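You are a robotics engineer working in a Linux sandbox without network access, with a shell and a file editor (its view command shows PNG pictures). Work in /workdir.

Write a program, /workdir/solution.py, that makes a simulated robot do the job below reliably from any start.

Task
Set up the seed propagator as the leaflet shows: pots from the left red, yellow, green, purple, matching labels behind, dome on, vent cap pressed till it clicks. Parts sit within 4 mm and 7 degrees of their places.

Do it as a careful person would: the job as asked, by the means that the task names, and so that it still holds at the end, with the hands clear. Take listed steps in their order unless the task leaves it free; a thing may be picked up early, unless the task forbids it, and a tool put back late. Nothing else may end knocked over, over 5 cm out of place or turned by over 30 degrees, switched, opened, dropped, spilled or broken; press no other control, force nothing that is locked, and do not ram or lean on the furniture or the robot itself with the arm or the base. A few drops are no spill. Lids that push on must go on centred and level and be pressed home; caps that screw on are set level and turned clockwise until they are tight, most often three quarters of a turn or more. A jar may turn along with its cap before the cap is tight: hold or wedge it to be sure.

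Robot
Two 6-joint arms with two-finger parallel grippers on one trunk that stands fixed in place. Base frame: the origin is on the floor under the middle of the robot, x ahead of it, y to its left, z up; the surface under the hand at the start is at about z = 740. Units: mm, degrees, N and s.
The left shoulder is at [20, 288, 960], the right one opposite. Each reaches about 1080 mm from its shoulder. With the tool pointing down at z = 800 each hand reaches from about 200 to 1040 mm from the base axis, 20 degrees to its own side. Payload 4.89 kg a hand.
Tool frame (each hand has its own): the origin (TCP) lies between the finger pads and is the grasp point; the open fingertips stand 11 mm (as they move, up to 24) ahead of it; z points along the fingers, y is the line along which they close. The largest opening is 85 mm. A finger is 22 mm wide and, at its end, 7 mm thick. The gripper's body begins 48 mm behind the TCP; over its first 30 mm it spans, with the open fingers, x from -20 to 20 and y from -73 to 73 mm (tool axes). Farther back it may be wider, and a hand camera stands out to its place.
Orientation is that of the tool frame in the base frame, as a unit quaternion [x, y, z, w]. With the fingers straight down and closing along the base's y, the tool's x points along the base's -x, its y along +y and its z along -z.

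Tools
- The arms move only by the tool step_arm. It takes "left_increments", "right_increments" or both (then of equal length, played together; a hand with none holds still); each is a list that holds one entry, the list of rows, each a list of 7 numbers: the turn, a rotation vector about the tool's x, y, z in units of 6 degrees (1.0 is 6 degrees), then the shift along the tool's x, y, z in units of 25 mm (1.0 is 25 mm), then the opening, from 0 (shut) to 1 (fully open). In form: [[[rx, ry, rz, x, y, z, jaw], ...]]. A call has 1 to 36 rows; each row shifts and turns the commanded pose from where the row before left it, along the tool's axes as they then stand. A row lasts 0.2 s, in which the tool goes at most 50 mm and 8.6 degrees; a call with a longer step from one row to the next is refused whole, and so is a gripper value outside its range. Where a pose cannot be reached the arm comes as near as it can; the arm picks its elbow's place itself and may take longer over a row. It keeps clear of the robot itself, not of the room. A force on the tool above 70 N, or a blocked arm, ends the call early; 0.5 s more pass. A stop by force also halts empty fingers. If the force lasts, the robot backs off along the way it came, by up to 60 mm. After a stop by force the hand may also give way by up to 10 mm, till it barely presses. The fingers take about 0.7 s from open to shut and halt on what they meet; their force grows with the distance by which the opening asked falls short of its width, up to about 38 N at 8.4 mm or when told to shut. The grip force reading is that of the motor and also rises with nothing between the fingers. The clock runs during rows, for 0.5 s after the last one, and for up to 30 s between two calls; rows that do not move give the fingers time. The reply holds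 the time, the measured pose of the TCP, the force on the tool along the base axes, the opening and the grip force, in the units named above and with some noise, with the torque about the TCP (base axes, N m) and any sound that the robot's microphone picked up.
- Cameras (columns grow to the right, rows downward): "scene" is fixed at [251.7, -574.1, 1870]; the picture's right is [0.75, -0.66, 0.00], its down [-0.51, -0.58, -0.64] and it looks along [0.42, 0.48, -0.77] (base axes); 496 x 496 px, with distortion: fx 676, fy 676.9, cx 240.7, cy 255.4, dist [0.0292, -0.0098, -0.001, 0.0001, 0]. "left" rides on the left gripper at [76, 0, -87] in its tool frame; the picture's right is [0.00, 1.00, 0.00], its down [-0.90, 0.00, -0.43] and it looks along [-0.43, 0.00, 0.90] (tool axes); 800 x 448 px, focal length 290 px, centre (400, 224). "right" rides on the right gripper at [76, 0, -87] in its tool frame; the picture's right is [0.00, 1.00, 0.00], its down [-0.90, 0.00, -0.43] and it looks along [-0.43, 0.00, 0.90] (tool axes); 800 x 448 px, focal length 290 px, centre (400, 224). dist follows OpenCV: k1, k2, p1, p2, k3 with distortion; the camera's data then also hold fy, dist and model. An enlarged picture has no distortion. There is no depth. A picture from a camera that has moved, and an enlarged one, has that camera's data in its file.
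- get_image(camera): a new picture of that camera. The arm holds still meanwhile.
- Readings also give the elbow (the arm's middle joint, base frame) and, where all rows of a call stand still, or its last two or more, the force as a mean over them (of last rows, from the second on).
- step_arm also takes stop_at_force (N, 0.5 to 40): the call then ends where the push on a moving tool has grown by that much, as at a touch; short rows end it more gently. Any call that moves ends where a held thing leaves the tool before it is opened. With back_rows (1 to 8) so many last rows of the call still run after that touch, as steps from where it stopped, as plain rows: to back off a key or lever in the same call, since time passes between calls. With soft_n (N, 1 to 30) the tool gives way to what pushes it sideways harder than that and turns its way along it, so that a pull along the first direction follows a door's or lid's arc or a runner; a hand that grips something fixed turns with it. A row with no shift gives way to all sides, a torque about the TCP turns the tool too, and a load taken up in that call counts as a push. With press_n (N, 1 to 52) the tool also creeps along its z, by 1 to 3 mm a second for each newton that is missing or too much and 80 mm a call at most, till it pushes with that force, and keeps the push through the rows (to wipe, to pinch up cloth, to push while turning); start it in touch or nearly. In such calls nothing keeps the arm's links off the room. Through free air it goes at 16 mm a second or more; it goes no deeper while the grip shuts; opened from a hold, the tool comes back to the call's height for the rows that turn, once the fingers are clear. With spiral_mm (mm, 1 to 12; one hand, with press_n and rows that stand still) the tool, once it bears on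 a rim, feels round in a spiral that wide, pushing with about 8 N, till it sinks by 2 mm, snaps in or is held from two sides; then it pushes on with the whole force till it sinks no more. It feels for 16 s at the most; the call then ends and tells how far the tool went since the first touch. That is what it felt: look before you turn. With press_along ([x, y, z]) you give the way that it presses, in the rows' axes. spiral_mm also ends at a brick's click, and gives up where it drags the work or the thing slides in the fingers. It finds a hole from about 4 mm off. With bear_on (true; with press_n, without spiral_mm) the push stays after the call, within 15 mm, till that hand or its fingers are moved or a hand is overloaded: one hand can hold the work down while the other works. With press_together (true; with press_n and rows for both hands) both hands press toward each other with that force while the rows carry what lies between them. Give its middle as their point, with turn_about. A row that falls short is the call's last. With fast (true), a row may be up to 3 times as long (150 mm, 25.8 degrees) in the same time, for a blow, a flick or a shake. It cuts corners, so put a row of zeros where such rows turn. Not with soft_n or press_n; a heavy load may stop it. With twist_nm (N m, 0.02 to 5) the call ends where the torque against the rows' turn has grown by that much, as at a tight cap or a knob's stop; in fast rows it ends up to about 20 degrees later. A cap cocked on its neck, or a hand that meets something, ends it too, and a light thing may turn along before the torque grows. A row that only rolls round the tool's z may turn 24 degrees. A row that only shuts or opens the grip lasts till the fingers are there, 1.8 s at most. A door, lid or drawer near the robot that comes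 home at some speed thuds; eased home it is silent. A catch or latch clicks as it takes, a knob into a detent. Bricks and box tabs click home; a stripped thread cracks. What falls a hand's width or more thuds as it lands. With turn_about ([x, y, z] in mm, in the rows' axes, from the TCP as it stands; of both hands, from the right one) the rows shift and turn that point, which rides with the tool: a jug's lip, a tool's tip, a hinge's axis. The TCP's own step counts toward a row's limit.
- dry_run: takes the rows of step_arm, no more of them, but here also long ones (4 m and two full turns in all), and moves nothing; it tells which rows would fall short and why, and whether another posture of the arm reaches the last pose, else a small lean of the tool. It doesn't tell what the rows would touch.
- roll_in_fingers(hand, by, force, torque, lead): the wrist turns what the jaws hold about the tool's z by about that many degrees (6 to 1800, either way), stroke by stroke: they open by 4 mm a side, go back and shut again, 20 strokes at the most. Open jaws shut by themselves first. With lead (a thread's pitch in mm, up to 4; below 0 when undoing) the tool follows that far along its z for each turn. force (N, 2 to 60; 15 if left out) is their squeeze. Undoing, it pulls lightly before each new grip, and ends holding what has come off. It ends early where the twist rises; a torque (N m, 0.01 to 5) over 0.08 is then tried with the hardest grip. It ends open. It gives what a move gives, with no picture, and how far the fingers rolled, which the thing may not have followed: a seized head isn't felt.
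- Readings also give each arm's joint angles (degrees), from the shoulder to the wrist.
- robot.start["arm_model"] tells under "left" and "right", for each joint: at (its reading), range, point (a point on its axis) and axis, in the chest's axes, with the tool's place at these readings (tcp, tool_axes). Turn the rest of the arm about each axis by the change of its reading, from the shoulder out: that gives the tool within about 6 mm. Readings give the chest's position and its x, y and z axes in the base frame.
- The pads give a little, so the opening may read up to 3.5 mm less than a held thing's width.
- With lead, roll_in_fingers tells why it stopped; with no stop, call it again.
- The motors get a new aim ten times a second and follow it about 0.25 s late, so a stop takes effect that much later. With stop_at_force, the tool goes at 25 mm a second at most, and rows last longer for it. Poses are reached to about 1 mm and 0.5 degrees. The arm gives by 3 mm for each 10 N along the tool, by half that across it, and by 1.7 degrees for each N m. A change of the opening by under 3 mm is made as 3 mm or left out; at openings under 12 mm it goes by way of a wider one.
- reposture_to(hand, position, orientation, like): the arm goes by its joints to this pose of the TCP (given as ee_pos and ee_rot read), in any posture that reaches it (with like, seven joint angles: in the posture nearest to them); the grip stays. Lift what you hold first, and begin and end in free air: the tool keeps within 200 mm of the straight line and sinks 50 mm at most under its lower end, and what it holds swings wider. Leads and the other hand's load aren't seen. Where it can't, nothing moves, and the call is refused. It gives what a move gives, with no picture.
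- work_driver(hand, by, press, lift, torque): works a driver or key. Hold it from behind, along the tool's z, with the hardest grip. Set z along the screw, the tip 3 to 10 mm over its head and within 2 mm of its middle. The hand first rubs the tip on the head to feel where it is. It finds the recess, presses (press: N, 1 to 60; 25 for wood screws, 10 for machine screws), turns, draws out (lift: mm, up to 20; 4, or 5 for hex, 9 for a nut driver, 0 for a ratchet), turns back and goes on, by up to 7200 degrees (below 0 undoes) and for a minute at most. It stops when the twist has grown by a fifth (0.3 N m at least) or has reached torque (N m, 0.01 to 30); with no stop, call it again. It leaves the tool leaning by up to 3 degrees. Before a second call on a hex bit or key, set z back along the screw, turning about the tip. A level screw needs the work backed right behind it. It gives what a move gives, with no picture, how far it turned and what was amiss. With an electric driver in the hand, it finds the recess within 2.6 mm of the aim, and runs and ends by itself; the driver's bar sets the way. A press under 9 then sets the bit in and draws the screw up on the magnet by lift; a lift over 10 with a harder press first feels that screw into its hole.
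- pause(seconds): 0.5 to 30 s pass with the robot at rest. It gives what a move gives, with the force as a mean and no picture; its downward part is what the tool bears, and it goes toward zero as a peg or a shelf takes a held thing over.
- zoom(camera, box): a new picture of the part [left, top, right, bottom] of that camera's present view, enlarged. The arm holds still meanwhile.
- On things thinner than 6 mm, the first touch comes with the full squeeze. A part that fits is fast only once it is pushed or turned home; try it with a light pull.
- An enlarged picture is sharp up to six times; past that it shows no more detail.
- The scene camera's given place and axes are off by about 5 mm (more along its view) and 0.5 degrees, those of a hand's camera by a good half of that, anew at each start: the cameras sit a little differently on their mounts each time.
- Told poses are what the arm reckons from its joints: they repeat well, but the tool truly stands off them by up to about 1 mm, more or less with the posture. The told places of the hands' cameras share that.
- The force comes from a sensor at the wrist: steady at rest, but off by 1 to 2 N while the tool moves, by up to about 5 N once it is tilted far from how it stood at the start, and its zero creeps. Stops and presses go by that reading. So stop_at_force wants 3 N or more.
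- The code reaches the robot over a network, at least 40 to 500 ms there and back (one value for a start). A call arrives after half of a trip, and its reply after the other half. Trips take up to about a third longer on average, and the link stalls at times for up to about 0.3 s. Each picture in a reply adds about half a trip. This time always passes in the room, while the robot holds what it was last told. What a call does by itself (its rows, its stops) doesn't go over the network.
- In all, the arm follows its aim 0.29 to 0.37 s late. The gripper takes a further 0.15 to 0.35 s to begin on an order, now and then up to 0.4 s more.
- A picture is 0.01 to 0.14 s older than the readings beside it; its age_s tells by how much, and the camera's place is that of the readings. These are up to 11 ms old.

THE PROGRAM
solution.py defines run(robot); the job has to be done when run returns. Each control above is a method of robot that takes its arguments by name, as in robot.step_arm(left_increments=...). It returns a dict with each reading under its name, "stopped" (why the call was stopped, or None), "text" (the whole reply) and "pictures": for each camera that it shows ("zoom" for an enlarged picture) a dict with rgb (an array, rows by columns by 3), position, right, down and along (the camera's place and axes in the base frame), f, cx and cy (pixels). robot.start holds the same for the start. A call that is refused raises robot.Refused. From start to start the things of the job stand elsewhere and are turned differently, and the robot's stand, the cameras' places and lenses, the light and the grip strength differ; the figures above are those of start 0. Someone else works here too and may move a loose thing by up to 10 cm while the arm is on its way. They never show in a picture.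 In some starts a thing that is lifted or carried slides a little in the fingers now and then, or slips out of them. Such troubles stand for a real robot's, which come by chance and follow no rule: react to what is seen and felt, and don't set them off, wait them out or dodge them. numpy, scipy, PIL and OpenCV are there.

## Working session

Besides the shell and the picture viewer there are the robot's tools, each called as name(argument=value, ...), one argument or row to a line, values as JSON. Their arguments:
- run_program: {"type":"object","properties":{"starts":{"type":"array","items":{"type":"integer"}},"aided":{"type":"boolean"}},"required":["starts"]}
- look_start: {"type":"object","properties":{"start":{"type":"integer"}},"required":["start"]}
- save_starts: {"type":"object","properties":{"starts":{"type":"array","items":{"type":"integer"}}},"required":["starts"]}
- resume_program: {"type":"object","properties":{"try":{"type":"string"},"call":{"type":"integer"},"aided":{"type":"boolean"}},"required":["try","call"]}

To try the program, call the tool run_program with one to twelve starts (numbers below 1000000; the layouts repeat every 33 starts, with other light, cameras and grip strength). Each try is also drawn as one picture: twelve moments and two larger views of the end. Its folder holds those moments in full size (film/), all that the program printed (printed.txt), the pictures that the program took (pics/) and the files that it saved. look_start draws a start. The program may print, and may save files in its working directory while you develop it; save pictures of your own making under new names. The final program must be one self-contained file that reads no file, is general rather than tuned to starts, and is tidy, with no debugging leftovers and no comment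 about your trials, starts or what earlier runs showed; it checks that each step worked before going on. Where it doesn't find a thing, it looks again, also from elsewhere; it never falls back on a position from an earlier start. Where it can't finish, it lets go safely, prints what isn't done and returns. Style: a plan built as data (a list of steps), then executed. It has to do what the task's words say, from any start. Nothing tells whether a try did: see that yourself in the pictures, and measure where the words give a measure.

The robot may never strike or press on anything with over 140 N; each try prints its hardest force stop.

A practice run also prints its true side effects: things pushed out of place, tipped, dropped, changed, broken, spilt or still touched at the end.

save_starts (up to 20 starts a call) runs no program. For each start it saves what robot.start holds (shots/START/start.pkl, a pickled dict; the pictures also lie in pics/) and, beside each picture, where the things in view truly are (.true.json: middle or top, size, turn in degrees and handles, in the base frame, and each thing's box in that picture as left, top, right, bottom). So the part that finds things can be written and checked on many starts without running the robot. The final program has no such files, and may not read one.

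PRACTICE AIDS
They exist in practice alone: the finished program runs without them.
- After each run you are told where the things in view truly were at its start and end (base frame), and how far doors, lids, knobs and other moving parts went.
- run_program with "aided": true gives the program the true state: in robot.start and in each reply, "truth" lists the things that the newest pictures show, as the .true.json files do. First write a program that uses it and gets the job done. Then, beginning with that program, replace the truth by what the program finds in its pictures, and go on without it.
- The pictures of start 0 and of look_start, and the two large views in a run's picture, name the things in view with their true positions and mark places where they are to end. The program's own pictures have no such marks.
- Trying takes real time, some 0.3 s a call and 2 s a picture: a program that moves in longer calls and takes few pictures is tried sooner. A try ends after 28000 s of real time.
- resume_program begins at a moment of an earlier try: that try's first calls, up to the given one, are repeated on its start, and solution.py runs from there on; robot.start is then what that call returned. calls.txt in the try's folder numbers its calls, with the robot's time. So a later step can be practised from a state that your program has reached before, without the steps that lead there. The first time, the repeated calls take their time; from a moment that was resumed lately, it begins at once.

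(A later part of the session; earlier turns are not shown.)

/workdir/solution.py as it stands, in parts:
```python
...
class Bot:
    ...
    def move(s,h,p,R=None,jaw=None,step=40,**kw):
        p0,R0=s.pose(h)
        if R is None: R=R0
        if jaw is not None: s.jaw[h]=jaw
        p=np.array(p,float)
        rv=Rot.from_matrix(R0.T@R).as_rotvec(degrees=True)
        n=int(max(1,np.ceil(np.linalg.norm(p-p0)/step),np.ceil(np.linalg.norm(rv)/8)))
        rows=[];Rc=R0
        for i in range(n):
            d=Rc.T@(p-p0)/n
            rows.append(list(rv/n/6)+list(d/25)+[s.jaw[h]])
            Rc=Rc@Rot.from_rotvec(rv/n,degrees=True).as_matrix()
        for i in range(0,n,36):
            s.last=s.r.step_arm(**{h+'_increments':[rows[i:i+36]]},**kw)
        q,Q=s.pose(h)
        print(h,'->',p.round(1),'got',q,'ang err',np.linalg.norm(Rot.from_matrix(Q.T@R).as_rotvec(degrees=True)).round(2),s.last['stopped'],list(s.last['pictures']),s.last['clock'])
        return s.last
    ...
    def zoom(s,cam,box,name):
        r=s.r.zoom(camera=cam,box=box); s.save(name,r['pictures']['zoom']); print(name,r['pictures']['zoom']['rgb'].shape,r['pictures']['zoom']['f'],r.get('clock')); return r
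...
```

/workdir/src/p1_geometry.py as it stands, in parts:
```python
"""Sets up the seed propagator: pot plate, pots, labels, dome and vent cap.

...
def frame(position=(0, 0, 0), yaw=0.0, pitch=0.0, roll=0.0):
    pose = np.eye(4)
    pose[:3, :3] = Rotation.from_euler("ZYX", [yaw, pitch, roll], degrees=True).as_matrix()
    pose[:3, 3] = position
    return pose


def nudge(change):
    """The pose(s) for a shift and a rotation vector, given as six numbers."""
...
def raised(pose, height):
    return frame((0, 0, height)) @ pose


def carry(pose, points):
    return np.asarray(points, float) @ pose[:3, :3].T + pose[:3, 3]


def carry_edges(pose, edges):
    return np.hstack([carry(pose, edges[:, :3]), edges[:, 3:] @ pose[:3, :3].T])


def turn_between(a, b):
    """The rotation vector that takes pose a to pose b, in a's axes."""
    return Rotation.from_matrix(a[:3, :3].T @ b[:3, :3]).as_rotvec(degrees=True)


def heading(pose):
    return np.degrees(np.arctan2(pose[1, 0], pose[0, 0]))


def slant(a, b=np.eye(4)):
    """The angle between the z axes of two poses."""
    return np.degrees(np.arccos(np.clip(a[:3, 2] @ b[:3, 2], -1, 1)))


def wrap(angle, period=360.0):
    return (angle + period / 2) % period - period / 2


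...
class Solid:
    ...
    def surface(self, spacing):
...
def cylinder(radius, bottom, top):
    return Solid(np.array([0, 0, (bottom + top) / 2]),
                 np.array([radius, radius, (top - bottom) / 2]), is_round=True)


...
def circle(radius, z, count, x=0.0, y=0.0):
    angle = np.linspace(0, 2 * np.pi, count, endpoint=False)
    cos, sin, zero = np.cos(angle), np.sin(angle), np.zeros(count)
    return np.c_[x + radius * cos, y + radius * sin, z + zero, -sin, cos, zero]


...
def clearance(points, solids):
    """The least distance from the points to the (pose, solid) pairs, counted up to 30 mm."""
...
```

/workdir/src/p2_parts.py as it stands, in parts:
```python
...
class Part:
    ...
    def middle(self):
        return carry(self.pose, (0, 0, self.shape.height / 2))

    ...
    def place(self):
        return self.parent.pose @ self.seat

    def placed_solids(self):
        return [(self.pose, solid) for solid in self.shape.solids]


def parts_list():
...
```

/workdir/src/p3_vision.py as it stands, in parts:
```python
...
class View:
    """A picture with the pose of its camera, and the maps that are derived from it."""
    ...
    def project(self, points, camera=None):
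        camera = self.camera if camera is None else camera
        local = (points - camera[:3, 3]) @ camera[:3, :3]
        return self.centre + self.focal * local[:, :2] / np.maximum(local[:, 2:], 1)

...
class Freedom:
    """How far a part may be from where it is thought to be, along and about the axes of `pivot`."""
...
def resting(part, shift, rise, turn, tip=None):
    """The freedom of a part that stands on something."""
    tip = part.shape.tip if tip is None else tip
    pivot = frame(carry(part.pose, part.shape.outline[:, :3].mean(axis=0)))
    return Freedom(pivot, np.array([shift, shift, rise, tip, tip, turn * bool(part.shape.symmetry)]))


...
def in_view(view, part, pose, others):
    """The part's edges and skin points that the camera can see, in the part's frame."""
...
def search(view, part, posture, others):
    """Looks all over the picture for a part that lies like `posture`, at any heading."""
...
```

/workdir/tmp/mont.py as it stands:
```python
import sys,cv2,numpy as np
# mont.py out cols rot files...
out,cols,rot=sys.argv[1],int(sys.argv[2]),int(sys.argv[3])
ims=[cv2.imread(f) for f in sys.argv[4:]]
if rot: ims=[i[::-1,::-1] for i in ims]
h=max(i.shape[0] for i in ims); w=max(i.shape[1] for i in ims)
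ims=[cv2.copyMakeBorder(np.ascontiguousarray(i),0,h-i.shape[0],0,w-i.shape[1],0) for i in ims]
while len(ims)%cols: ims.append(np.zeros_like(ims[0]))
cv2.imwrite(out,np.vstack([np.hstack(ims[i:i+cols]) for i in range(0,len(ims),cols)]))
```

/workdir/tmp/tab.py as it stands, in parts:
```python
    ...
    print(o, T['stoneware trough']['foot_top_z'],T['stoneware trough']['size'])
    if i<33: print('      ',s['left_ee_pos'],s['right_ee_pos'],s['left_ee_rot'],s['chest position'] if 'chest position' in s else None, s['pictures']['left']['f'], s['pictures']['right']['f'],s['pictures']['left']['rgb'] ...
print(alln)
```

```bash
cd /workdir && cat > src/p4_arm.py <<'EOF'

# ---------------------------------------------------------------- the arms

DOWN = frame(pitch=180)    # fingers straight down, closing along y, the camera toward the robot
LENS = frame((76, 0, -87), pitch=-25.45) @ frame(yaw=90)    # the camera in the tool's frame
PICTURE, FOCAL = np.array([800, 448]), 290.0
FULL_OPENING = 85.0
TABLE = 740.0


class Trouble(Exception):
    """A step didn't go as it should; it may be tried again."""


def fingertip(opening):
    """How far the fingertips stand ahead of the TCP."""
    return float(np.interp(opening, (0, 17, 42, 59, 85), (24, 23.6, 21.7, 18.5, 10.5)))


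def finger_solids(opening):
    tip = fingertip(opening)
    sections = ((11, 7, 0, 6), (11, 13, 6, 40), (20, 31, 40, 65))
    return [box(half_width, thickness / 2, tip - end, tip - start, y=side * (opening + thickness) / 2)
            for half_width, thickness, start, end in sections for side in (-1, 1)]


@lru_cache(maxsize=None)
def hand_surface(opening):
    body = [box(20, 73, -95, -48), cylinder(40, -240, -78),
            box(18, 30, -120, -79, x=80), box(11, 30, -119, -77, x=-39)]
    return np.vstack([solid.surface(4) for solid in finger_solids(opening)[:4]]
                     + [solid.surface(12) for solid in finger_solids(opening)[4:] + body])


def pointing(position, yaw=0.0, lean=0.0):
    """A tool pose whose fingers point down and lean toward the direction `yaw`."""
    return frame(position, yaw, -lean) @ DOWN


def viewpoint(target, distance, yaw=0.0, lean=0.0):
    """The tool pose from which the camera sees the target just above the picture's middle."""
    tool = pointing((0, 0, 0), yaw, lean)
    return frame(target - carry(tool @ LENS, distance * np.array([0, -0.17, 0.985]))) @ tool


class Arm:
    def __init__(self, robot, side):
        self.robot, self.side = robot, side
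        self.sign = 1 if side == "left" else -1
        self.shoulder = np.add(robot.start["chest position"], robot.start["arm_model"][side]["point"][0])
        self.mount = np.eye(4)
        self.jaws = FULL_OPENING
        self.load = self.hold = None    # the part in the fingers, and its pose in the tool's frame
        self._read(robot.start)

    def _read(self, reply):
        self.pose = frame(reply[f"{self.side}_ee_pos"])
        self.pose[:3, :3] = Rotation.from_quat(reply[f"{self.side}_ee_rot"]).as_matrix()
        self.opening = reply[f"{self.side}_width"]
        if self.load is not None:
            self.load.pose = self.pose @ self.hold

    def posture(self, pose):
        """The span from shoulder to wrist, and the last joint's angle, that this pose takes."""
        wrist = pose[:3, 3] - 242 * pose[:3, 2] - self.shoulder
        bearing = np.arctan2(wrist[1], wrist[0]) + self.sign * np.arcsin(134 / norm(wrist[:2]))
        link = np.cross(pose[:3, 2], (-np.sin(bearing), np.cos(bearing), 0))
        link /= norm(link)
        return (np.sqrt(norm(wrist - 100 * link) ** 2 - 134 ** 2),
                np.degrees(np.arctan2(-link @ pose[:3, 1], -link @ pose[:3, 0])))

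    def reaches(self, pose):
        span, roll = self.posture(pose)
        return span < 802 and abs(roll) < 160

    def between(self, start, goal, shares):
        """Poses on the straight way, turning so that the last joint stays within its range."""
        swing = Rotation.align_vectors([goal[:3, 2]], [start[:3, 2]])[0].as_rotvec(degrees=True)
        twist = turn_between(nudge([0, 0, 0, *swing]) @ start, goal)[2]
        needed = self.posture(start)[1] - self.posture(goal)[1]
        twist = needed + wrap(twist - needed)
        poses = np.array([nudge([0, 0, 0, *share * swing]) @ start @ frame(yaw=share * twist)
                          for share in shares])
        poses[:, :3, 3] = start[:3, 3] + np.outer(shares, goal[:3, 3] - start[:3, 3])
        return poses

    def _rows(self, start, goal, pace, is_eased):
        sweep = 20 * norm(turn_between(*self.between(start, goal, (0.45, 0.5))))
        count = int(max(norm(goal[:3, 3] - start[:3, 3]) / pace, sweep / 7.5)) + 1
        steps = np.r_[0.3, 0.7, np.ones(count - 1), 0.7, 0.3] if is_eased and count > 1 else np.ones(count)
        poses = self.between(start, goal, np.r_[0, np.cumsum(steps)] / steps.sum())
        return [[*turn_between(a, b) / 6, *(inv(a) @ b)[:3, 3] / 25, self.jaws / FULL_OPENING]
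                for a, b in zip(poses, poses[1:])]

    def _play(self, rows, **options):
        for first in range(0, len(rows), 36):
            chunk = np.array(rows[first:first + 36], float).tolist()
            reply = self.robot.step_arm(**{f"{self.side}_increments": [chunk]}, **options)
            self._read(reply)
            if self.load is not None and self.opening < self.load.shape.grip.width - 6:
                lost, self.load = self.load, None
                raise Trouble(f"the {lost.name} slipped out of the fingers")
            if reply["stopped"]:
                break
        return reply

    def _stand(self, count, **options):
        return self._play([[0, 0, 0, 0, 0, 0, self.jaws / FULL_OPENING]] * count, **options)

    def move(self, *waypoints, pace=40.0):
        poses = (self.pose,) + waypoints
        reply = self._play([row for a, b in zip(poses, poses[1:]) for row in self._rows(a, b, pace, True)])
        if reply["stopped"]:
            raise Trouble(f"the {self.side} arm was stopped: {reply['stopped']}")

    def feel(self, goal, force=6.0, pace=2.0):
        """Creeps toward the goal until the hand meets something; tells whether it did."""
        return bool(self._play(self._rows(self.pose, goal, pace, False), stop_at_force=force)["stopped"])

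    def press(self, force):
        """Pushes straight down; tells whether something clicked."""
        reply = self._stand(10, press_n=force, press_along=(-self.pose[2, :3]).tolist())
        return "click" in reply["text"].lower()

    def set_jaws(self, opening):
        self.jaws = float(np.clip(opening, 0, FULL_OPENING))
        self._stand(1)

    def take(self, part):
        """Shuts the jaws on a part, which centres it between them."""
        width = part.shape.grip.width
        self.set_jaws(width - 9)
        if not -5 < self.opening - width < 2.5:
            raise Trouble(f"the jaws shut to {self.opening:.0f} mm on the {part.name}")
        self.load, self.hold = part, inv(self.pose) @ part.pose
        self.hold[1, 3] -= carry(self.hold, (0, 0, part.shape.grip.low))[1]

    def release(self, opening):
        self.load = None
        self.set_jaws(opening)

    def look(self, points):
        """An enlarged picture that takes in the points, as far as the camera's view allows."""
        local = carry(inv(self.pose @ LENS), points)
        pixels = np.clip(PICTURE / 2 + FOCAL * local[:, :2] / np.maximum(local[:, 2:], 20), 0, PICTURE)
        size = PICTURE * np.clip((np.ptp(pixels, axis=0) / PICTURE).max(), 0.3, 1)
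        corner = np.clip((pixels.min(axis=0) + pixels.max(axis=0) - size) / 2, 0, PICTURE - size)
        reply = self.robot.zoom(camera=self.side, box=np.r_[corner, corner + size].astype(int).tolist())
        fingers = [(self.pose, replace(solid, half=solid.half + 1.5)) for solid in finger_solids(self.opening)]
        return View(reply["pictures"]["zoom"], self.mount, fingers)

EOF
cat > src/p5_bench.py <<'EOF'

# ---------------------------------------------------------------- the bench

# Spots of the table that are looked at in turn: the side, x, y and the camera's distance.
TOUR = (("left", 820, 420, 420), ("left", 820, 130, 420), ("right", 790, -140, 400),
        ("right", 920, -140, 300), ("left", 820, 600, 420), ("right", 900, 30, 300),
        ("right", 880, -300, 330), ("left", 620, 380, 420), ("left", 620, 100, 380),
        ("right", 620, -160, 380), ("left", 930, 200, 300), ("right", 720, -400, 380))
CALIBRATION_VIEWS = ((0, 0), (70, 0), (140, -15), (0, 25), (-70, 0), (-140, -15))    # yaw, lean


def around(point, radius):
    return point + circle(radius, 0, 12)[:, :3]


def extent(part, margin):
    """Points that span a part and a margin round it."""
    corners = carry(part.pose, part.shape.edges[::4, :3])
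    return np.vstack([corners + offset for offset in around(np.zeros(3), margin)[::3]])


class Bench:
    """The two arms, and what is known about the parts."""

    def __init__(self, robot):
        self.arms = {side: Arm(robot, side) for side in ("left", "right")}
        self.parts = parts_list()
        self.trough = self.parts["trough"]
        self.board = TABLE + 12    # the height at which the loose parts stand

    def known(self):
        return [part for part in self.parts.values() if part.pose is not None]

    def solids(self, *besides):
        return [solid for part in self.known() if part not in besides for solid in part.placed_solids()]

    # ------------------------------------------------------------ getting about

    def room(self, arm, poses, opening=None):
        """How far the hand and its load keep from all other parts at these poses."""
        points = hand_surface(round(arm.opening if opening is None else opening))
        if arm.load is not None:
            load = [solid.surface(8) for solid in arm.load.shape.solids]
            points = np.vstack([points, carry(arm.hold, np.vstack(load))])
        return clearance(np.vstack([carry(pose, points) for pose in poses]), self.solids(arm.load))

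    def travel(self, arm, goal, opening=None):
        """Goes up, across and down to a pose, with the other arm out of the way."""
        for other in self.arms.values():
            if other is not arm:
                self.park(other)
        self._cross(arm, goal, opening)

    def _cross(self, arm, goal, opening):
        shares = np.linspace(0, 1, int(norm(goal[:2, 3] - arm.pose[:2, 3]) / 15) + 8)
        lowest = min(arm.pose[2, 3], goal[2, 3])
        for level in np.arange(lowest, lowest + 300, 8):
            ends = [raised(pose, max(level - pose[2, 3], 0)) for pose in (arm.pose, goal)]
            if self.room(arm, arm.between(*ends, shares), opening) > (12 if arm.load else 20):
                break
        if ends[0][2, 3] > arm.pose[2, 3]:
            arm.move(ends[0], pace=20)
        if opening is not None:
            arm.jaws = opening
        arm.move(*([ends[1], goal] if ends[1][2, 3] > goal[2, 3] else [goal]), pace=30 if arm.load else 45)

    def park(self, arm):
        rest = pointing((480, 400 * arm.sign, 1050))
        if norm(arm.pose[:3, 3] - rest[:3, 3]) > 30:
            self._cross(arm, rest, FULL_OPENING)

    def look_at(self, arm, target, distance, radius):
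        """Takes a picture of a spot from a distance, leaning the hand if it has to."""
        poses = [viewpoint(target, distance, 0, lean) for lean in (0, 10, 20, 30)]
        goal = next(filter(arm.reaches, poses), poses[-1])
        self.travel(arm, goal, None if arm.load else FULL_OPENING)
        return arm.look(around(target, radius))

    # ------------------------------------------------------------ finding things

    def put_at(self, part, pose):
        """Notes where a part is; whatever sits in the trough goes along with the trough."""
        if part.shape.symmetry == 180 and slant(pose) < 30:
            facing = -90 if part.pose is None else heading(part.pose)
            pose = pose @ frame(yaw=180 * (abs(wrap(heading(pose) - facing)) > 90))
        if part is self.trough and part.pose is not None:
            shift = pose @ inv(part.pose)
            for member in self.known():
                if member.is_seated:
                    member.pose = shift @ member.pose
        part.pose = pose

    def spot(self, view, part):
        """Searches a picture for a part, wherever it may stand."""
        others = self.solids(part, *(m for m in self.known() if m.is_seated and part is self.trough))
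        level = TABLE if part is self.trough else self.board
        sighting = search(view, part, frame((0, 0, level)), others)
        is_found = (sighting.is_sure and sighting.share > 0.55
                    and clearance(carry(sighting.pose, part.shape.edges[:, :3]), others) > -8)
        if is_found:
            self.put_at(part, sighting.pose)
        return is_found

    def find(self, parts, arms, enough=None):
        """Looks the table over until the parts, or enough of them, are found."""
        missing = list(parts)
        for side, x, y, distance in TOUR:
            if self.arms[side] in arms and missing and not (enough and enough(missing)):
                view = self.look_at(self.arms[side], np.array([x, y, TABLE + 30]), distance, 0.45 * distance)
                missing = [part for part in missing if not self.spot(view, part)]
        return missing

    def confirm(self, view, part, shift=4.0):
        """Measures a part anew, close to where it was last seen."""
        sighting = track(view, part, resting(part, shift, 2, 2), self.solids(part))
        if sighting.is_sure:
            self.put_at(part, sighting.pose)
        return sighting.is_sure

    def find_again(self, arm, part):
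        """Looks for a part that isn't where it was: round its last place first, then all over."""
        for distance in (380, 260):
            view = self.look_at(arm, part.middle, distance, 0.5 * distance)
            if self.spot(view, part):
                return
        if self.find([part], [arm] if arm.load else self.arms.values()):
            raise Trouble(f"the {part.name} is nowhere to be seen")

    def follow_trough(self, view):
        """Measures the trough anew, together with all that sits in it."""
        members = [part for part in self.known() if part.is_seated]
        edges = np.vstack([carry_edges(inv(self.trough.pose) @ m.pose, m.shape.edges) for m in members])
        group = Part("propagator", replace(TROUGH, edges=edges, solids=[], skin=None), pose=self.trough.pose)
        sighting = track(view, group, resting(group, 2.5, 1.5, 1), self.solids())
        if sighting.is_sure:
            self.put_at(self.trough, sighting.pose)
        return sighting.is_sure

    def follow_load(self, arm, view):
        """Measures how the load sits in the fingers, where it may have slid."""
        part = arm.load
        pivot = arm.pose @ frame((0, 0, fingertip(arm.opening) - 8))
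        spin = 0.5 if part.shape.grip.width < 20 else 1.5
        sightings = [track(view, part, Freedom(pivot, spread), self.solids(part))
                     for spread in (np.array([1, 0.5, 1, 0.5, 1.5, spin]), np.array([4, 0.5, 4, 1, 7, spin]))]
        sighting = sightings[int(sightings[1].rank > 1.1 * sightings[0].rank)]
        if sighting.is_sure:
            part.pose, arm.hold = sighting.pose, inv(arm.pose) @ sighting.pose
        return sighting.is_sure

EOF
cat > src/p6_steps.py <<'EOF'

# ---------------------------------------------------------------- the steps

def calibrate(bench, side):
    """Learns how a hand's camera sits, by looking at the plate or the pots from all round."""
    arm = bench.arms[side]
    wanted = [part for part in bench.parts.values() if part.shape in (PLATE, POT)]
    plate = bench.parts["plate"]
    missing = bench.find(wanted, [arm], lambda missing: plate not in missing or len(missing) < 3)
    marks = [plate] if plate not in missing else [part for part in wanted if part not in missing]
    if not marks:
        raise Trouble(f"the {side} camera shows neither the plate nor a pot")
    centre = np.mean([part.middle for part in marks], axis=0)
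    views = []
    for yaw, lean in CALIBRATION_VIEWS:
        pose = viewpoint(centre, 290, yaw, lean)
        if arm.reaches(pose):
            bench.travel(arm, pose, FULL_OPENING)
            views.append(arm.look(np.vstack([extent(part, 15) for part in marks])))
    for shift in (6.0, 1.5, 0.7):
        sights = []
        for view, part in ((view, part) for view in views for part in marks):
            view.camera, others = view.told @ arm.mount, bench.solids(part)
            sighting = track(view, part, resting(part, shift, shift, shift / 5, shift / 8), others)
            if sighting.is_sure:
                sights.append((view, part, in_view(view, part, sighting.pose, others)[0], sighting.pose))
        if len({view for view, *_ in sights}) < 3:
            raise Trouble(f"too few views bear out the {side} camera's place")
        mount, poses, misfit = fit_mount(sights, marks)
        arm.mount = mount
        for part, pose in poses.items():
            part.pose = pose
    if misfit > 1.0:
        arm.mount = np.eye(4)
        raise Trouble(f"the views of the {side} camera disagree")


def survey(bench):
    """Finds every part that isn't known yet, the large ones first."""
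    unknown = [part for part in bench.parts.values() if part.pose is None]
    missing = bench.find(sorted(unknown, key=lambda part: -part.shape.radius), bench.arms.values())
    if missing:
        raise Trouble("not found: " + ", ".join(part.name for part in missing))


@dataclass
class Route:
    """Which arm takes a part, how it grasps it, and how the part is turned on its seat."""
    arm: Arm
    grasp: np.ndarray
    turn: float


def grasp_pose(grip, yaw, lean):
    """The tool's pose in a part's frame, with the pads as far down the part as they may go."""
    sine = np.sin(np.radians(lean))
    aside = np.clip(0.5 * (grip.high - grip.low) * sine, -8, 8)
    crossing = (0, 0, grip.low + (11 - abs(aside)) * abs(sine))
    return pointing(crossing, yaw, lean) @ frame((-aside, 0, -fingertip(grip.width)))


def plan_route(bench, part):
    """Picks the grasp that is in reach at both ends, leans least and leaves the fingers most room."""
    shape, solids = part.shape, bench.solids(part)
    top = max(carry(m.pose, (0, 0, m.shape.height))[2] for m in bench.known() if m.is_seated)
    level = max(top, part.pose[2, 3] + 55) + 20

    def cost(arm, pose, grasp, play):
        tool = pose @ grasp
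        if not (arm.reaches(tool) and arm.reaches(raised(tool, level - pose[2, 3]))):
            return np.inf
        room = clearance(carry(tool, hand_surface(shape.grip.width + play)), solids)
        return 4 * max(5 - room, 0) + 100 * (room < 0.5) + abs(arm.posture(tool)[1]) / 30

    options = []
    yaws = (-90, 90) if shape.symmetry else range(-180, 180, 10)
    for arm in bench.arms.values():
        for lean in range(0, 41, 5):
            grasps = {yaw: grasp_pose(shape.grip, yaw, lean) for yaw in yaws}
            picks = {yaw: cost(arm, part.pose, grasps[yaw], PICK_PLAY) for yaw in yaws}
            puts = {yaw: cost(arm, part.place, grasps[yaw], PUT_PLAY) for yaw in yaws}
            options += [(picks[a] + puts[b] + lean / 2, Route(arm, grasps[a], b - a))
                        for a in yaws for b in yaws if a == b or shape not in (PLATE, LABEL)]
    total, route = min(options, key=lambda option: option[0])
    if total > 200:
        raise Trouble(f"neither hand can take the {part.name} to its place")
    return route


def offset(part, pose):
    """How far the part's middle is from where it would be at that pose, and by what angle."""
    shift = norm(part.middle - carry(pose, (0, 0, part.shape.height / 2)))
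    turn = wrap(heading(inv(pose) @ part.pose), part.shape.symmetry) if part.shape.symmetry else 0
    return shift, np.hypot(turn, slant(part.pose, pose))


def pick(bench, part):
    """Takes the part and lifts it off; gives the route that its grasp was chosen for."""
    grip = part.shape.grip
    for _ in range(5):
        route = plan_route(bench, part)
        arm, expected = route.arm, part.pose
        bench.travel(arm, raised(part.pose @ route.grasp, part.shape.height - grip.low + 22), grip.width + PICK_PLAY)
        view = arm.look(extent(part, 25))
        if not bench.confirm(view, part):
            bench.find_again(arm, part)
        elif max(offset(part, expected)) < 5:
            break
    else:
        raise Trouble(f"the {part.name} doesn't stay put")
    arm.move(raised(part.pose @ route.grasp, part.shape.height - grip.low + 8))
    if arm.feel(part.pose @ route.grasp, pace=3):
        raise Trouble(f"the fingers met something on the way down to the {part.name}")
    expected = part.pose
    if not bench.confirm(arm.look(extent(part, 10)), part, 1.5) or offset(part, expected)[0] > 4:
        raise Trouble(f"the {part.name} isn't between the fingers")
    arm.take(part)
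    part.is_seated = False
    arm.move(raised(arm.pose, 18), pace=8)
    return route


def put(bench, part, route):
    """Lines the held part up over its seat by sight, sets it down by touch and lets go."""
    arm, shape = route.arm, part.shape

    def over_seat(height):
        return raised(part.place @ frame(yaw=route.turn), height) @ inv(arm.hold)

    def misalignment():
        edges = carry(arm.hold, shape.edges[:, :3])
        return norm((carry(arm.pose, edges) - carry(over_seat(shape.entry + 6), edges))[:, :2], axis=1).max()

    bench.travel(arm, over_seat(shape.entry + 25))
    for count in range(8):
        view = arm.look(np.vstack([extent(part, 10), around(part.place[:3, 3], 75)]))
        if not bench.follow_load(arm, view):
            raise Trouble(f"the {part.name} doesn't show in the fingers")
        if not bench.follow_trough(view):
            bench.find_again(arm, bench.trough)
            bench.travel(arm, over_seat(shape.entry + 25))
            continue
        bench.confirm(view, part.parent, 0.7)
        if count > 0 and misalignment() < 0.6 + 0.15 * count:
            break
        arm.move(over_seat(shape.entry + 6), pace=10)
    else:
        raise Trouble(f"the {part.name} can't be lined up")
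    arm.feel(over_seat(-2))
    gap = part.pose[2, 3] - part.place[2, 3]
    print("gap", part.name, round(gap, 1))
    if gap > 6:
        raise Trouble(f"the {part.name} stuck {gap:.0f} mm above its seat")
    arm.release(shape.grip.width + PUT_PLAY)
    arm.move(raised(arm.pose, shape.height - shape.grip.low + 25), pace=10)


def check_seated(bench, arm, part):
    view = arm.look(np.vstack([extent(part, 10), around(part.place[:3, 3], 75)]))
    bench.follow_trough(view)
    sighting = track(view, part, resting(part, 1.5, 3, 1.5, 2 if part.shape.radius < 50 else 0.7), bench.solids(part))
    if not sighting.is_sure:
        raise Trouble(f"the {part.name} doesn't show in its place")
    part.pose = sighting.pose
    shift, angle = offset(part, part.place)
    print("seat", part.name, (inv(part.parent.pose) @ part.pose)[:3, 3].round(1), round(angle, 1))
    if shift > 8 or angle > 6:
        raise Trouble(f"the {part.name} sits {shift:.0f} mm and {angle:.0f} degrees off its place")
    part.is_seated = True


def seat(bench, name):
    part = bench.parts[name]
    route = pick(bench, part)
    put(bench, part, route)
    check_seated(bench, route.arm, part)


def press_home(bench, name):
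    """Presses on the middle of a part with shut fingers until it clicks."""
    part = bench.parts[name]

    def over_top(arm, lean, height):
        top = carry(part.pose, (0, 0, part.shape.height + height))
        yaw = np.degrees(np.arctan2(*(top - arm.shoulder)[1::-1]))
        return pointing(top, yaw, lean) @ frame((0, 0, -fingertip(0)))

    arm, lean = next((arm, lean) for lean in range(0, 41, 3) for arm in bench.arms.values()
                     if arm.reaches(over_top(arm, lean, 30)))
    bench.travel(arm, over_top(arm, lean, 30), 0.0)
    bench.confirm(arm.look(extent(part, 25)), part)
    arm.move(over_top(arm, lean, 8))
    arm.feel(over_top(arm, lean, -3), force=4, pace=1)
    for force in (20, 32, 45):
        if arm.press(force):
            break
    arm.move(raised(arm.pose, 45), pace=10)
    check_seated(bench, arm, part)


def clear_hands(bench):
    for arm in bench.arms.values():
        bench.park(arm)


PICK_PLAY, PUT_PLAY = 12, 6    # how much wider than a part the jaws open to take it and to leave it

EOF
cat > src/p7_plan.py <<'EOF'

# ---------------------------------------------------------------- the plan

PLAN = [
    ("calibrate the left camera", calibrate, "left"),
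    ("calibrate the right camera", calibrate, "right"),
    ("find all parts", survey),
    ("set the plate into the trough", seat, "plate"),
    *((f"set the {colour} pot in", seat, f"{colour} pot") for colour in ROW),
    *((f"stick the {colour} label in", seat, f"{colour} label") for colour in ROW),
    ("put the dome on", seat, "dome"),
    ("set the vent cap on", seat, "cap"),
    ("press the vent cap home", press_home, "cap"),
    ("take the hands away", clear_hands),
]


def run(robot):
    bench = Bench(robot)
    for index, (title, action, *arguments) in enumerate(PLAN):
        try:
            action(bench, *arguments)
        except Trouble as trouble:
            print("Not done:", title, trouble)
            return
EOF
cat > src/dev.py <<'EOF'


# ======== development wrapper (not part of the final program)
import json as _json, pickle as _pickle, time as _time, os as _os, traceback as _tb
_LOG = []
_STATE = dict(truth={}, n=0, calls=0)
_NAMES = {"trough": "stoneware trough", "plate": "pot plate", "dome": "clear dome", "cap": "vent cap", "propagator": "stoneware trough",
          "red label": "tomato label", "yellow label": "pepper label", "green label": "basil label", "purple label": "eggplant label",
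          **{f"{c} pot": f"{c} seedling pot" for c in ROW}}
def _log(*a):
    _LOG.append(f"[{_STATE['calls']}] " + " ".join(str(x) for x in a))
class _Spy:
    def __init__(s, robot):
        s._r = robot; s.start = robot.start; s.Refused = robot.Refused; s.rec = [("start", None, robot.start)]
    def __getattr__(s, name):
        def call(**kw):
            _STATE['calls'] += 1
            r = getattr(s._r, name)(**kw)
            if 'truth' in r:
                _STATE['truth'] = {t['name']: t for t in r['truth']}
            q = {k: v for k, v in r.items() if k not in ('pictures',)}
            q['pictures'] = {c: {**p, 'rgb': cv2.imencode('.png', p['rgb'])[1]} for c, p in r.get('pictures', {}).items()}
            s.rec.append((name, kw, q))
            if name == 'step_arm':
                h = 'left' if 'left_increments' in kw else 'right'
                o = {k: v for k, v in kw.items() if 'incr' not in k}
                extra = [l for l in r['text'].split('\n') if not l.startswith(('left_', 'right_', 'clock', 'chest'))]
                _log('  step', h, len(kw[h + '_increments'][0]), o or '', r[h + '_ee_pos'], 'F', r[h + '_wrist_force'], 'w', r[h + '_width'], 't', r['clock'], r['stopped'] or '', extra or '')
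            return r
        return call
def _err(part, pose):
    t = _STATE['truth'].get(_NAMES.get(part.name))
    if not t or 'centre' not in t: return ''
    e = carry(pose, (0, 0, part.shape.height / 2)) - t['centre']
    dy = wrap(heading(pose) - t['yaw'], part.shape.symmetry) if part.shape.symmetry else 0
    return f"ERR {e.round(1)} {dy:.1f} tilt {slant(pose):.1f}/{t.get('tilt')}"
_depth = [0]
def _wrapfit(f, kind):
    def g(view, part, arg, others):
        _depth[0] += 1
        try: s = f(view, part, arg, others)
        finally: _depth[0] -= 1
        if _depth[0] == 0:
            _log(kind, part.name, 'OK' if s.is_sure else 'no', f"h{s.share:.2f} s{s.support:.2f} c{s.colour:.2f} m{s.merit:.2f}", s.pose[:3, 3].round(1), f"{heading(s.pose):.1f} t{slant(s.pose):.1f}", _err(part, s.pose))
            if s.share and (kind == 'track' or s.is_sure):
                if not hasattr(view, '_im'):
                    view._im = np.ascontiguousarray(view._rgb[:, :, ::-1])
                e, _ = in_view(view, part, s.pose, others)
                for u in view.project(carry(s.pose, e[:, :3])):
                    cv2.circle(view._im, tuple((u * 16).astype(int).tolist()), 14, (255, 0, 255) if s.is_sure else (0, 0, 255), -1, cv2.LINE_AA, 4)
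                cv2.imwrite(f"ov{view._call:03d}.jpg", view._im)
        return s
    return g
track = _wrapfit(track, 'track'); search = _wrapfit(search, 'search')
_vi = View.__init__
def _vinit(s, picture, mount, blinds):
    _vi(s, picture, mount, blinds); s._rgb = np.array(picture['rgb']); s._call = _STATE['calls']
    cv2.imwrite(f"ov{s._call:03d}.jpg", s._rgb[:, :, ::-1])
View.__init__ = _vinit
_fm = fit_mount
def fit_mount(sights, parts):
    m, p, e = _fm(sights, parts)
    _log('mount', m[:3, 3].round(2), turn_between(np.eye(4), m).round(2), 'misfit', round(e, 2), len(sights), [(q.name, _err(q, v)) for q, v in p.items()])
    return m, p, e
_pr = plan_route
def plan_route(bench, part):
    r = _pr(bench, part); t = part.pose @ r.grasp
    _log('route', part.name, r.arm.side, 'lean', round(180 - slant(t)), 'yaw', round(heading(t @ DOWN)), 'turn', r.turn)
    return r
_print = print
def print(*a):
    _log('PRINT', *a); _print(f"[{_STATE['calls']}]", *a)
_run = run
def run(robot):
    spy = _Spy(robot); t0 = _time.process_time()
    try:
        _run(spy)
    except Exception:
        _print(_tb.format_exc()[-900:])
    finally:
        _print('calls', _STATE['calls'], 'cpu', round(_time.process_time() - t0))
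        open('log.txt', 'w').write('\n'.join(_LOG) + '\n')
        _pickle.dump(spy.rec, open('rec.pkl', 'wb'))
EOF
cat > build.sh <<'EOF'
#!/bin/bash
cd /workdir
if [ "$1" = final ]; then cat src/p[1-7]_*.py > solution.py; else cat src/p[1-7]_*.py src/dev.py > solution.py; fi
python3 -c "import solution" && wc -l solution.py
EOF
chmod +x build.sh && ./build.sh && python3 -c "
from solution import *
print(LENS.round(3))
"; df -h /workdir | tail -1
```

```text
1228 solution.py
[0] [[  0.     -0.903  -0.43   76.   ]
 [  1.      0.      0.      0.   ]
 [  0.     -0.43    0.903 -87.   ]
 [  0.      0.      0.      1.   ]]
/dev/vda        252G  1.7G   80G   3% /
```

run_program(
  starts=[31],
  aided=true,
)

```text
start 31: the program ran to its end; ended at 126 s after 54 calls; force stops 0; side effects: sp plate is still touched; picture: runs/007_start31/film.png
truly, at the start (base frame, mm): stoneware trough middle [802.0, 140.0, 766.0], turned -90.0 degrees; pot plate middle [817.0, 376.0, 769.0], turned 0.0 degrees; clear dome middle [817.0, 504.0, 798.0], turned 0.0 degrees; red seedling pot middle [792.0, -163.0, 778.0], turned -90.0 degrees; tomato label middle [857.0, -77.0, 773.0], turned -90.0 degrees; yellow seedling pot middle [705.0, -77.0, 778.0], turned -90.0 degrees; pepper label middle [899.0, -163.0, 773.0], turned -90.0 degrees; green seedling pot middle [792.0, -77.0, 778.0], turned -90.0 degrees; basil label middle [857.0, -163.0, 773.0], turned -90.0 degrees; purple seedling pot middle [705.0, -163.0, 778.0], turned -90.0 degrees; eggplant label middle [899.0, -77.0, 773.0], turned -90.0 degrees; vent cap middle [945.0, -120.0, 760.0], turned -90.0 degrees; seedling board middle [817.0, -120.0, 753.0], turned -90.0 degrees
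truly, at the end (base frame, mm): stoneware trough middle [802.0, 140.0, 766.0], turned -90.0 degrees; pot plate middle [806.0, 135.0, 809.0], turned -90.0 degrees; clear dome middle [817.0, 504.0, 798.0], turned 0.0 degrees; red seedling pot middle [792.0, -163.0, 778.0], turned -90.0 degrees; tomato label middle [857.0, -77.0, 773.0], turned -90.0 degrees; yellow seedling pot middle [705.0, -77.0, 778.0], turned -90.0 degrees; pepper label middle [899.0, -163.0, 773.0], turned -90.0 degrees; green seedling pot middle [792.0, -77.0, 778.0], turned -90.0 degrees; basil label middle [857.0, -163.0, 773.0], turned -90.0 degrees; purple seedling pot middle [705.0, -163.0, 778.0], turned -90.0 degrees; eggplant label middle [899.0, -77.0, 773.0], turned -90.0 degrees; vent cap middle [945.0, -120.0, 760.0], turned -90.0 degrees; seedling board middle [817.0, -120.0, 753.0], turned -90.0 degrees; propagator leaflet middle [1082.0, 140.0, 873.0], turned -90.0 degrees; dome board middle [817.0, 440.0, 746.0], turned -90.0 degrees
[54] gap plate 17.0
[54] Not done: set the plate into the trough the plate stuck 17 mm above its seat
calls 54 cpu 31
```

```bash
cd /workdir && cut -c1-230 runs/007_start31/log.txt | grep -v " no " | awk 'NR<16 || /mount/ || NR>75' | grep -v "track .* pot OK" | tail -62
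```

```text
[10]   step left 23  [731.3, 376.8, 950.1] F [0.5, -0.2, -0.3] w 85.1 t 22.4  ["left joints allow a turn about the tool's z of: [160.0, -180.0]"]
[12]   step left 13  [814.4, 377.7, 967.3] F [0.3, 0.6, 0.2] w 85.1 t 26.1  ["left joints allow a turn about the tool's z of: [90.0, -250.0]"]
[14]   step left 13  [778.3, 346.0, 962.6] F [-0.2, -0.8, 0.8] w 85.1 t 29.8  ["left joints allow a turn about the tool's z of: [30.0, -310.0]"]
[15] track plate OK h0.96 s0.94 c1.00 m0.82 [814.9 375.7 759.6] -0.1 t0.1 ERR [-2.1 -0.3  7.6] -0.1 tilt 0.1/0
[15] track plate OK h1.00 s0.97 c1.00 m0.84 [814.6 374.1 759.4] -0.1 t0.1 ERR [-2.4 -1.9  7.4] -0.1 tilt 0.1/0
[15] track plate OK h0.98 s0.94 c1.00 m0.81 [814.9 374.5 759.4] -0.1 t0.1 ERR [-2.1 -1.4  7.4] -0.1 tilt 0.1/0
[15] track plate OK h0.92 s0.91 c1.00 m0.79 [811.8 375.9 758.4] -0.0 t0.1 ERR [-5.2 -0.1  6.4] -0.0 tilt 0.1/0
[15] track plate OK h1.00 s1.00 c1.00 m0.84 [816.5 376.3 759.5] -0.0 t0.2 ERR [-0.6  0.3  7.5] -0.0 tilt 0.2/0
[15] track plate OK h1.00 s0.94 c1.00 m0.82 [816.1 373.8 759.7] -0.1 t0.2 ERR [-1.  -2.1  7.7] -0.1 tilt 0.2/0
[15] mount [-0.66 -1.98  6.71] [-0.02  0.   -0.3 ] misfit 0.24 6 [('plate', 'ERR [-1.  -1.2  0.6] 0.2 tilt 0.0/0')]
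[15] mount [-0.66 -1.96  6.71] [-0.02  0.   -0.3 ] misfit 0.24 6 [('plate', 'ERR [-1.  -1.2  0.6] 0.2 tilt 0.0/0')]
[15] mount [-0.67 -1.96  6.71] [-0.02  0.   -0.31] misfit 0.24 6 [('plate', 'ERR [-1.  -1.2  0.6] 0.2 tilt 0.0/0')]
[30] mount [2.65 1.27 2.77] [-0.16  0.25  0.52] misfit 0.33 23 [('red pot', 'ERR [ 1.5 -0.8  0.9] 0.0 tilt 0.1/0'), ('yellow pot', 'ERR [2.3 0.4 1.4] 0.0 tilt 0.3/0'), ('green pot', 'ERR [ 2.3 -0.6  1.3] 0.0 tilt 0.3/0'), ('purple
[30] mount [2.53 1.01 2.86] [-0.2   0.29  0.44] misfit 0.27 24 [('red pot', 'ERR [ 1.4 -0.7  1.1] 0.0 tilt 0.2/0'), ('yellow pot', 'ERR [2.2 0.4 1.3] 0.0 tilt 0.3/0'), ('green pot', 'ERR [ 2.2 -0.6  1.3] 0.0 tilt 0.3/0'), ('purple
[30] mount [2.53 0.99 2.86] [-0.2   0.29  0.44] misfit 0.27 24 [('red pot', 'ERR [ 1.4 -0.7  1.1] 0.0 tilt 0.2/0'), ('yellow pot', 'ERR [2.3 0.4 1.3] 0.0 tilt 0.4/0'), ('green pot', 'ERR [ 2.2 -0.6  1.3] 0.0 tilt 0.3/0'), ('purple
[31]   step right 22  [480.8, -400.8, 1049.7] F [0.3, 0.0, -0.1] w 85.1 t 81.5  ["right joints allow a turn about the tool's z of: [190.0, -150.0]"]
[32]   step left 10  [782.3, 421.3, 1086.2] F [0.0, 0.1, 0.3] w 85.1 t 84.3  ["left joints allow a turn about the tool's z of: [160.0, -180.0]"]
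[33] search trough OK h0.59 s0.80 c0.95 m0.58 [802.8 135.6 731.3] 90.2 t0.1 ERR [ 0.8 -4.4 -8.7] 0.2 tilt 0.1/0
[33] search dome OK h0.94 s0.92 c1.00 m0.64 [815.3 502.8 753.7] 0.2 t0.0 ERR [-1.7 -1.2  2.2] 0.2 tilt 0.0/0
[34]   step left 10  [784.3, 130.4, 1087.2] F [0.1, 0.8, -0.1] w 85.1 t 92.2  ["left joints allow a turn about the tool's z of: [180.0, -160.0]"]
[35] search red label OK h0.72 s0.56 c0.86 m0.43 [855.8 -76.4 753.8] 91.1 t0.5 ERR [-1.   0.5  2.3] 1.1 tilt 0.5/0
[35] search yellow label OK h0.72 s0.80 c0.90 m0.54 [ 900.  -164.9  750.9] 90.7 t0.2 ERR [ 1.  -2.  -0.6] 0.7 tilt 0.2/0
[35] search green label OK h0.72 s0.88 c0.69 m0.41 [ 857.4 -165.5  751. ] 91.1 t0.6 ERR [ 0.6 -2.5 -0.5] 1.1 tilt 0.6/0
[35] search purple label OK h0.73 s0.76 c0.60 m0.34 [903.1 -83.2 743.3] 91.4 t0.7 ERR [ 4.3 -6.2 -8.2] 1.4 tilt 0.7/0
[35] search cap OK h0.84 s0.90 c0.77 m0.59 [ 946.4 -122.2  750.7] 0.0 t0.1 ERR [ 1.4 -2.2 -1.3] 0.0 tilt 0.1/0
[35] route plate left lean 0 yaw 90 turn 0
[36]   step left 15  [815.5, 375.2, 832.5] F [1.2, 0.6, -0.2] w 22.1 t 100.7  ["left joints allow a turn about the tool's z of: [250.0, -90.0]"]
[37] track plate OK h0.91 s0.99 c1.00 m0.81 [816.1 375.1 752.8] 0.2 t0.0 ERR [-0.9 -0.9  0.8] 0.2 tilt 0.0/0
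[38]   step left 1  [815.8, 375.0, 819.1] F [-0.2, 0.1, 0.7] w 22.1 t 102.2  ["left joints allow a turn about the tool's z of: [250.0, -90.0]"]
[39]   step left 12 {'stop_at_force': 6.0} [815.7, 374.8, 784.8] F [0.7, 0.5, 1.3] w 22.1 t 105.4  ["left joints allow a turn about the tool's z of: [250.0, -90.0]"]
[40] track plate OK h0.71 s0.94 c1.00 m0.80 [816.1 375.4 752.5] 0.2 t0.1 ERR [-0.9 -0.6  0.5] 0.2 tilt 0.1/0
[41]   step left 1  [815.7, 374.8, 784.9] F [0.3, 0.7, 1.6] w 9.9 t 107.3  ["left joints allow a turn about the tool's z of: [250.0, -90.0]"]
[42]   step left 6  [815.6, 374.8, 802.4] F [0.1, 1.2, -0.3] w 9.9 t 109.3  ["left joints allow a turn about the tool's z of: [250.0, -90.0]"]
[43]   step left 5  [815.8, 374.8, 826.9] F [0.1, 0.8, -0.7] w 9.9 t 111.3  ["left joints allow a turn about the tool's z of: [250.0, -90.0]"]
[44]   step left 16  [802.3, 135.7, 840.5] F [0.3, 0.9, -0.2] w 9.9 t 115.3  ["left joints allow a turn about the tool's z of: [180.0, -160.0]"]
[45] track plate OK h0.75 s0.97 c1.00 m0.81 [802.4 134.9 807.8] -89.2 t0.4 ERR [-1.5 -1.1  0.8] -0.2 tilt 0.4/0
[45] track plate OK h0.75 s0.97 c1.00 m0.81 [802.4 134.9 807.8] -89.2 t0.4 ERR [-1.5 -1.1  0.8] -0.2 tilt 0.4/0
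[45] track propagator OK h0.37 s0.95 c1.00 m0.66 [802.1 135.5 731.6] -89.8 t0.1 ERR [ 0.2 -4.4 -8.4] 0.2 tilt 0.1/0
[45] track trough OK h0.37 s0.93 c0.54 m0.40 [801.9 134.8 733.3] -89.8 t0.3 ERR [-0.1 -5.1 -6.7] 0.2 tilt 0.3/0
[46]   step left 5  [802.2, 135.6, 824.4] F [0.8, 0.8, 0.1] w 9.9 t 118.0  ["left joints allow a turn about the tool's z of: [180.0, -160.0]"]
[47] track plate OK h0.75 s0.99 c1.00 m0.83 [802.5 134.7 791.9] -90.0 t0.4 ERR [-0.5 -1.1  0.9] -0.0 tilt 0.4/0
[47] track plate OK h0.75 s0.99 c1.00 m0.83 [802.5 134.7 791.9] -90.0 t0.4 ERR [-0.5 -1.1  0.9] -0.0 tilt 0.4/0
[47] track propagator OK h0.35 s0.93 c1.00 m0.90 [807.8 134.9 733.6] -89.8 t0.3 ERR [ 5.9 -5.  -6.4] 0.2 tilt 0.3/0
[47] track trough OK h0.40 s0.71 c0.65 m0.28 [805.5 134.8 735.4] -89.9 t0.3 ERR [ 3.4 -5.  -4.6] 0.1 tilt 0.3/0
[48]   step left 1  [805.0, 136.0, 825.3] F [0.5, 0.4, -0.5] w 9.9 t 119.9  ["left joints allow a turn about the tool's z of: [180.0, -160.0]"]
[49] track plate OK h0.75 s0.98 c1.00 m0.83 [805.3 135.6 792.9] -90.0 t0.2 ERR [-0.8 -0.4  0.9] 0.0 tilt 0.2/0
[49] track plate OK h0.75 s0.98 c1.00 m0.83 [805.3 135.6 792.9] -90.0 t0.2 ERR [-0.8 -0.4  0.9] 0.0 tilt 0.2/0
[49] track propagator OK h0.36 s0.70 c1.00 m0.81 [807.6 134.8 736.4] -89.8 t0.4 ERR [ 5.6 -5.  -3.6] 0.2 tilt 0.4/0
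[49] track trough OK h0.41 s0.67 c0.89 m0.47 [805.  134.4 738. ] -89.9 t0.7 ERR [ 2.9 -5.3 -2. ] 0.1 tilt 0.7/0
[50]   step left 1  [804.4, 135.4, 828.3] F [0.0, 0.5, -1.0] w 9.9 t 121.8  ["left joints allow a turn about the tool's z of: [180.0, -160.0]"]
[51] track plate OK h0.75 s0.95 c1.00 m0.83 [804.8 134.4 795.7] -89.4 t0.6 ERR [-1.2 -0.4  0.7] 0.6 tilt 0.6/1
[51] track plate OK h0.75 s0.95 c1.00 m0.83 [804.8 134.4 795.7] -89.4 t0.6 ERR [-1.1 -0.4  0.7] 0.6 tilt 0.6/1
[51] track propagator OK h0.32 s0.59 c1.00 m0.80 [805.  134.4 737.9] -89.9 t0.7 ERR [ 2.8 -5.3 -2.1] 0.1 tilt 0.7/0
[51] track trough OK h0.33 s0.60 c0.82 m0.53 [805.  134.4 737.7] -89.9 t0.7 ERR [ 2.8 -5.3 -2.3] 0.1 tilt 0.7/0
[52]   step left 1  [804.1, 135.5, 828.6] F [0.3, 1.1, -0.9] w 9.9 t 123.6  ["left joints allow a turn about the tool's z of: [180.0, -160.0]"]
[53] track plate OK h0.75 s0.98 c1.00 m0.84 [804.6 134.7 796.1] -90.1 t0.8 ERR [-1.6 -0.2  1.1] -0.1 tilt 0.8/1
[53] track plate OK h0.75 s0.98 c1.00 m0.84 [804.6 134.7 796.1] -90.1 t0.8 ERR [-1.6 -0.2  1.1] -0.1 tilt 0.8/1
[53] track propagator OK h0.32 s0.61 c1.00 m0.81 [804.7 134.4 737.6] -89.8 t0.7 ERR [ 2.5 -5.3 -2.4] 0.2 tilt 0.7/0
[53] track trough OK h0.32 s0.59 c0.91 m0.48 [804.7 134.4 737.6] -89.8 t0.7 ERR [ 2.5 -5.3 -2.4] 0.2 tilt 0.7/0
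[54]   step left 12 {'stop_at_force': 6.0} [804.4, 135.7, 825.1] F [0.2, 0.6, 0.7] w 9.9 t 126.2 stopped in row 6 (left hand): the force on the tool changed by as much as was asked; the commanded pose now lies on the row's line, a
[54] PRINT gap plate 17.0
[54] PRINT Not done: set the plate into the trough the plate stuck 17 mm above its seat
```

```bash
cd /workdir && R=runs/007_start31; python3 tmp/mont.py tmp/a.png 2 0 $R/ov033.jpg $R/ov045.jpg $R/ov040.jpg $R/ov053.jpg; grep -m1 "stopped in row" $R/log.txt | cut -c100-700
```

```text
opped in row 6 (left hand): the force on the tool changed by as much as was asked; the commanded pose now lies on the row's line, as far along as the tool got ["left joints allow a turn about the tool's z of: [180.0, -160.0]", "stopped in row 6 (left hand): the force on the tool changed by as much as was asked; the commanded pose now lies on the row's line, as far along as the tool got"]
```

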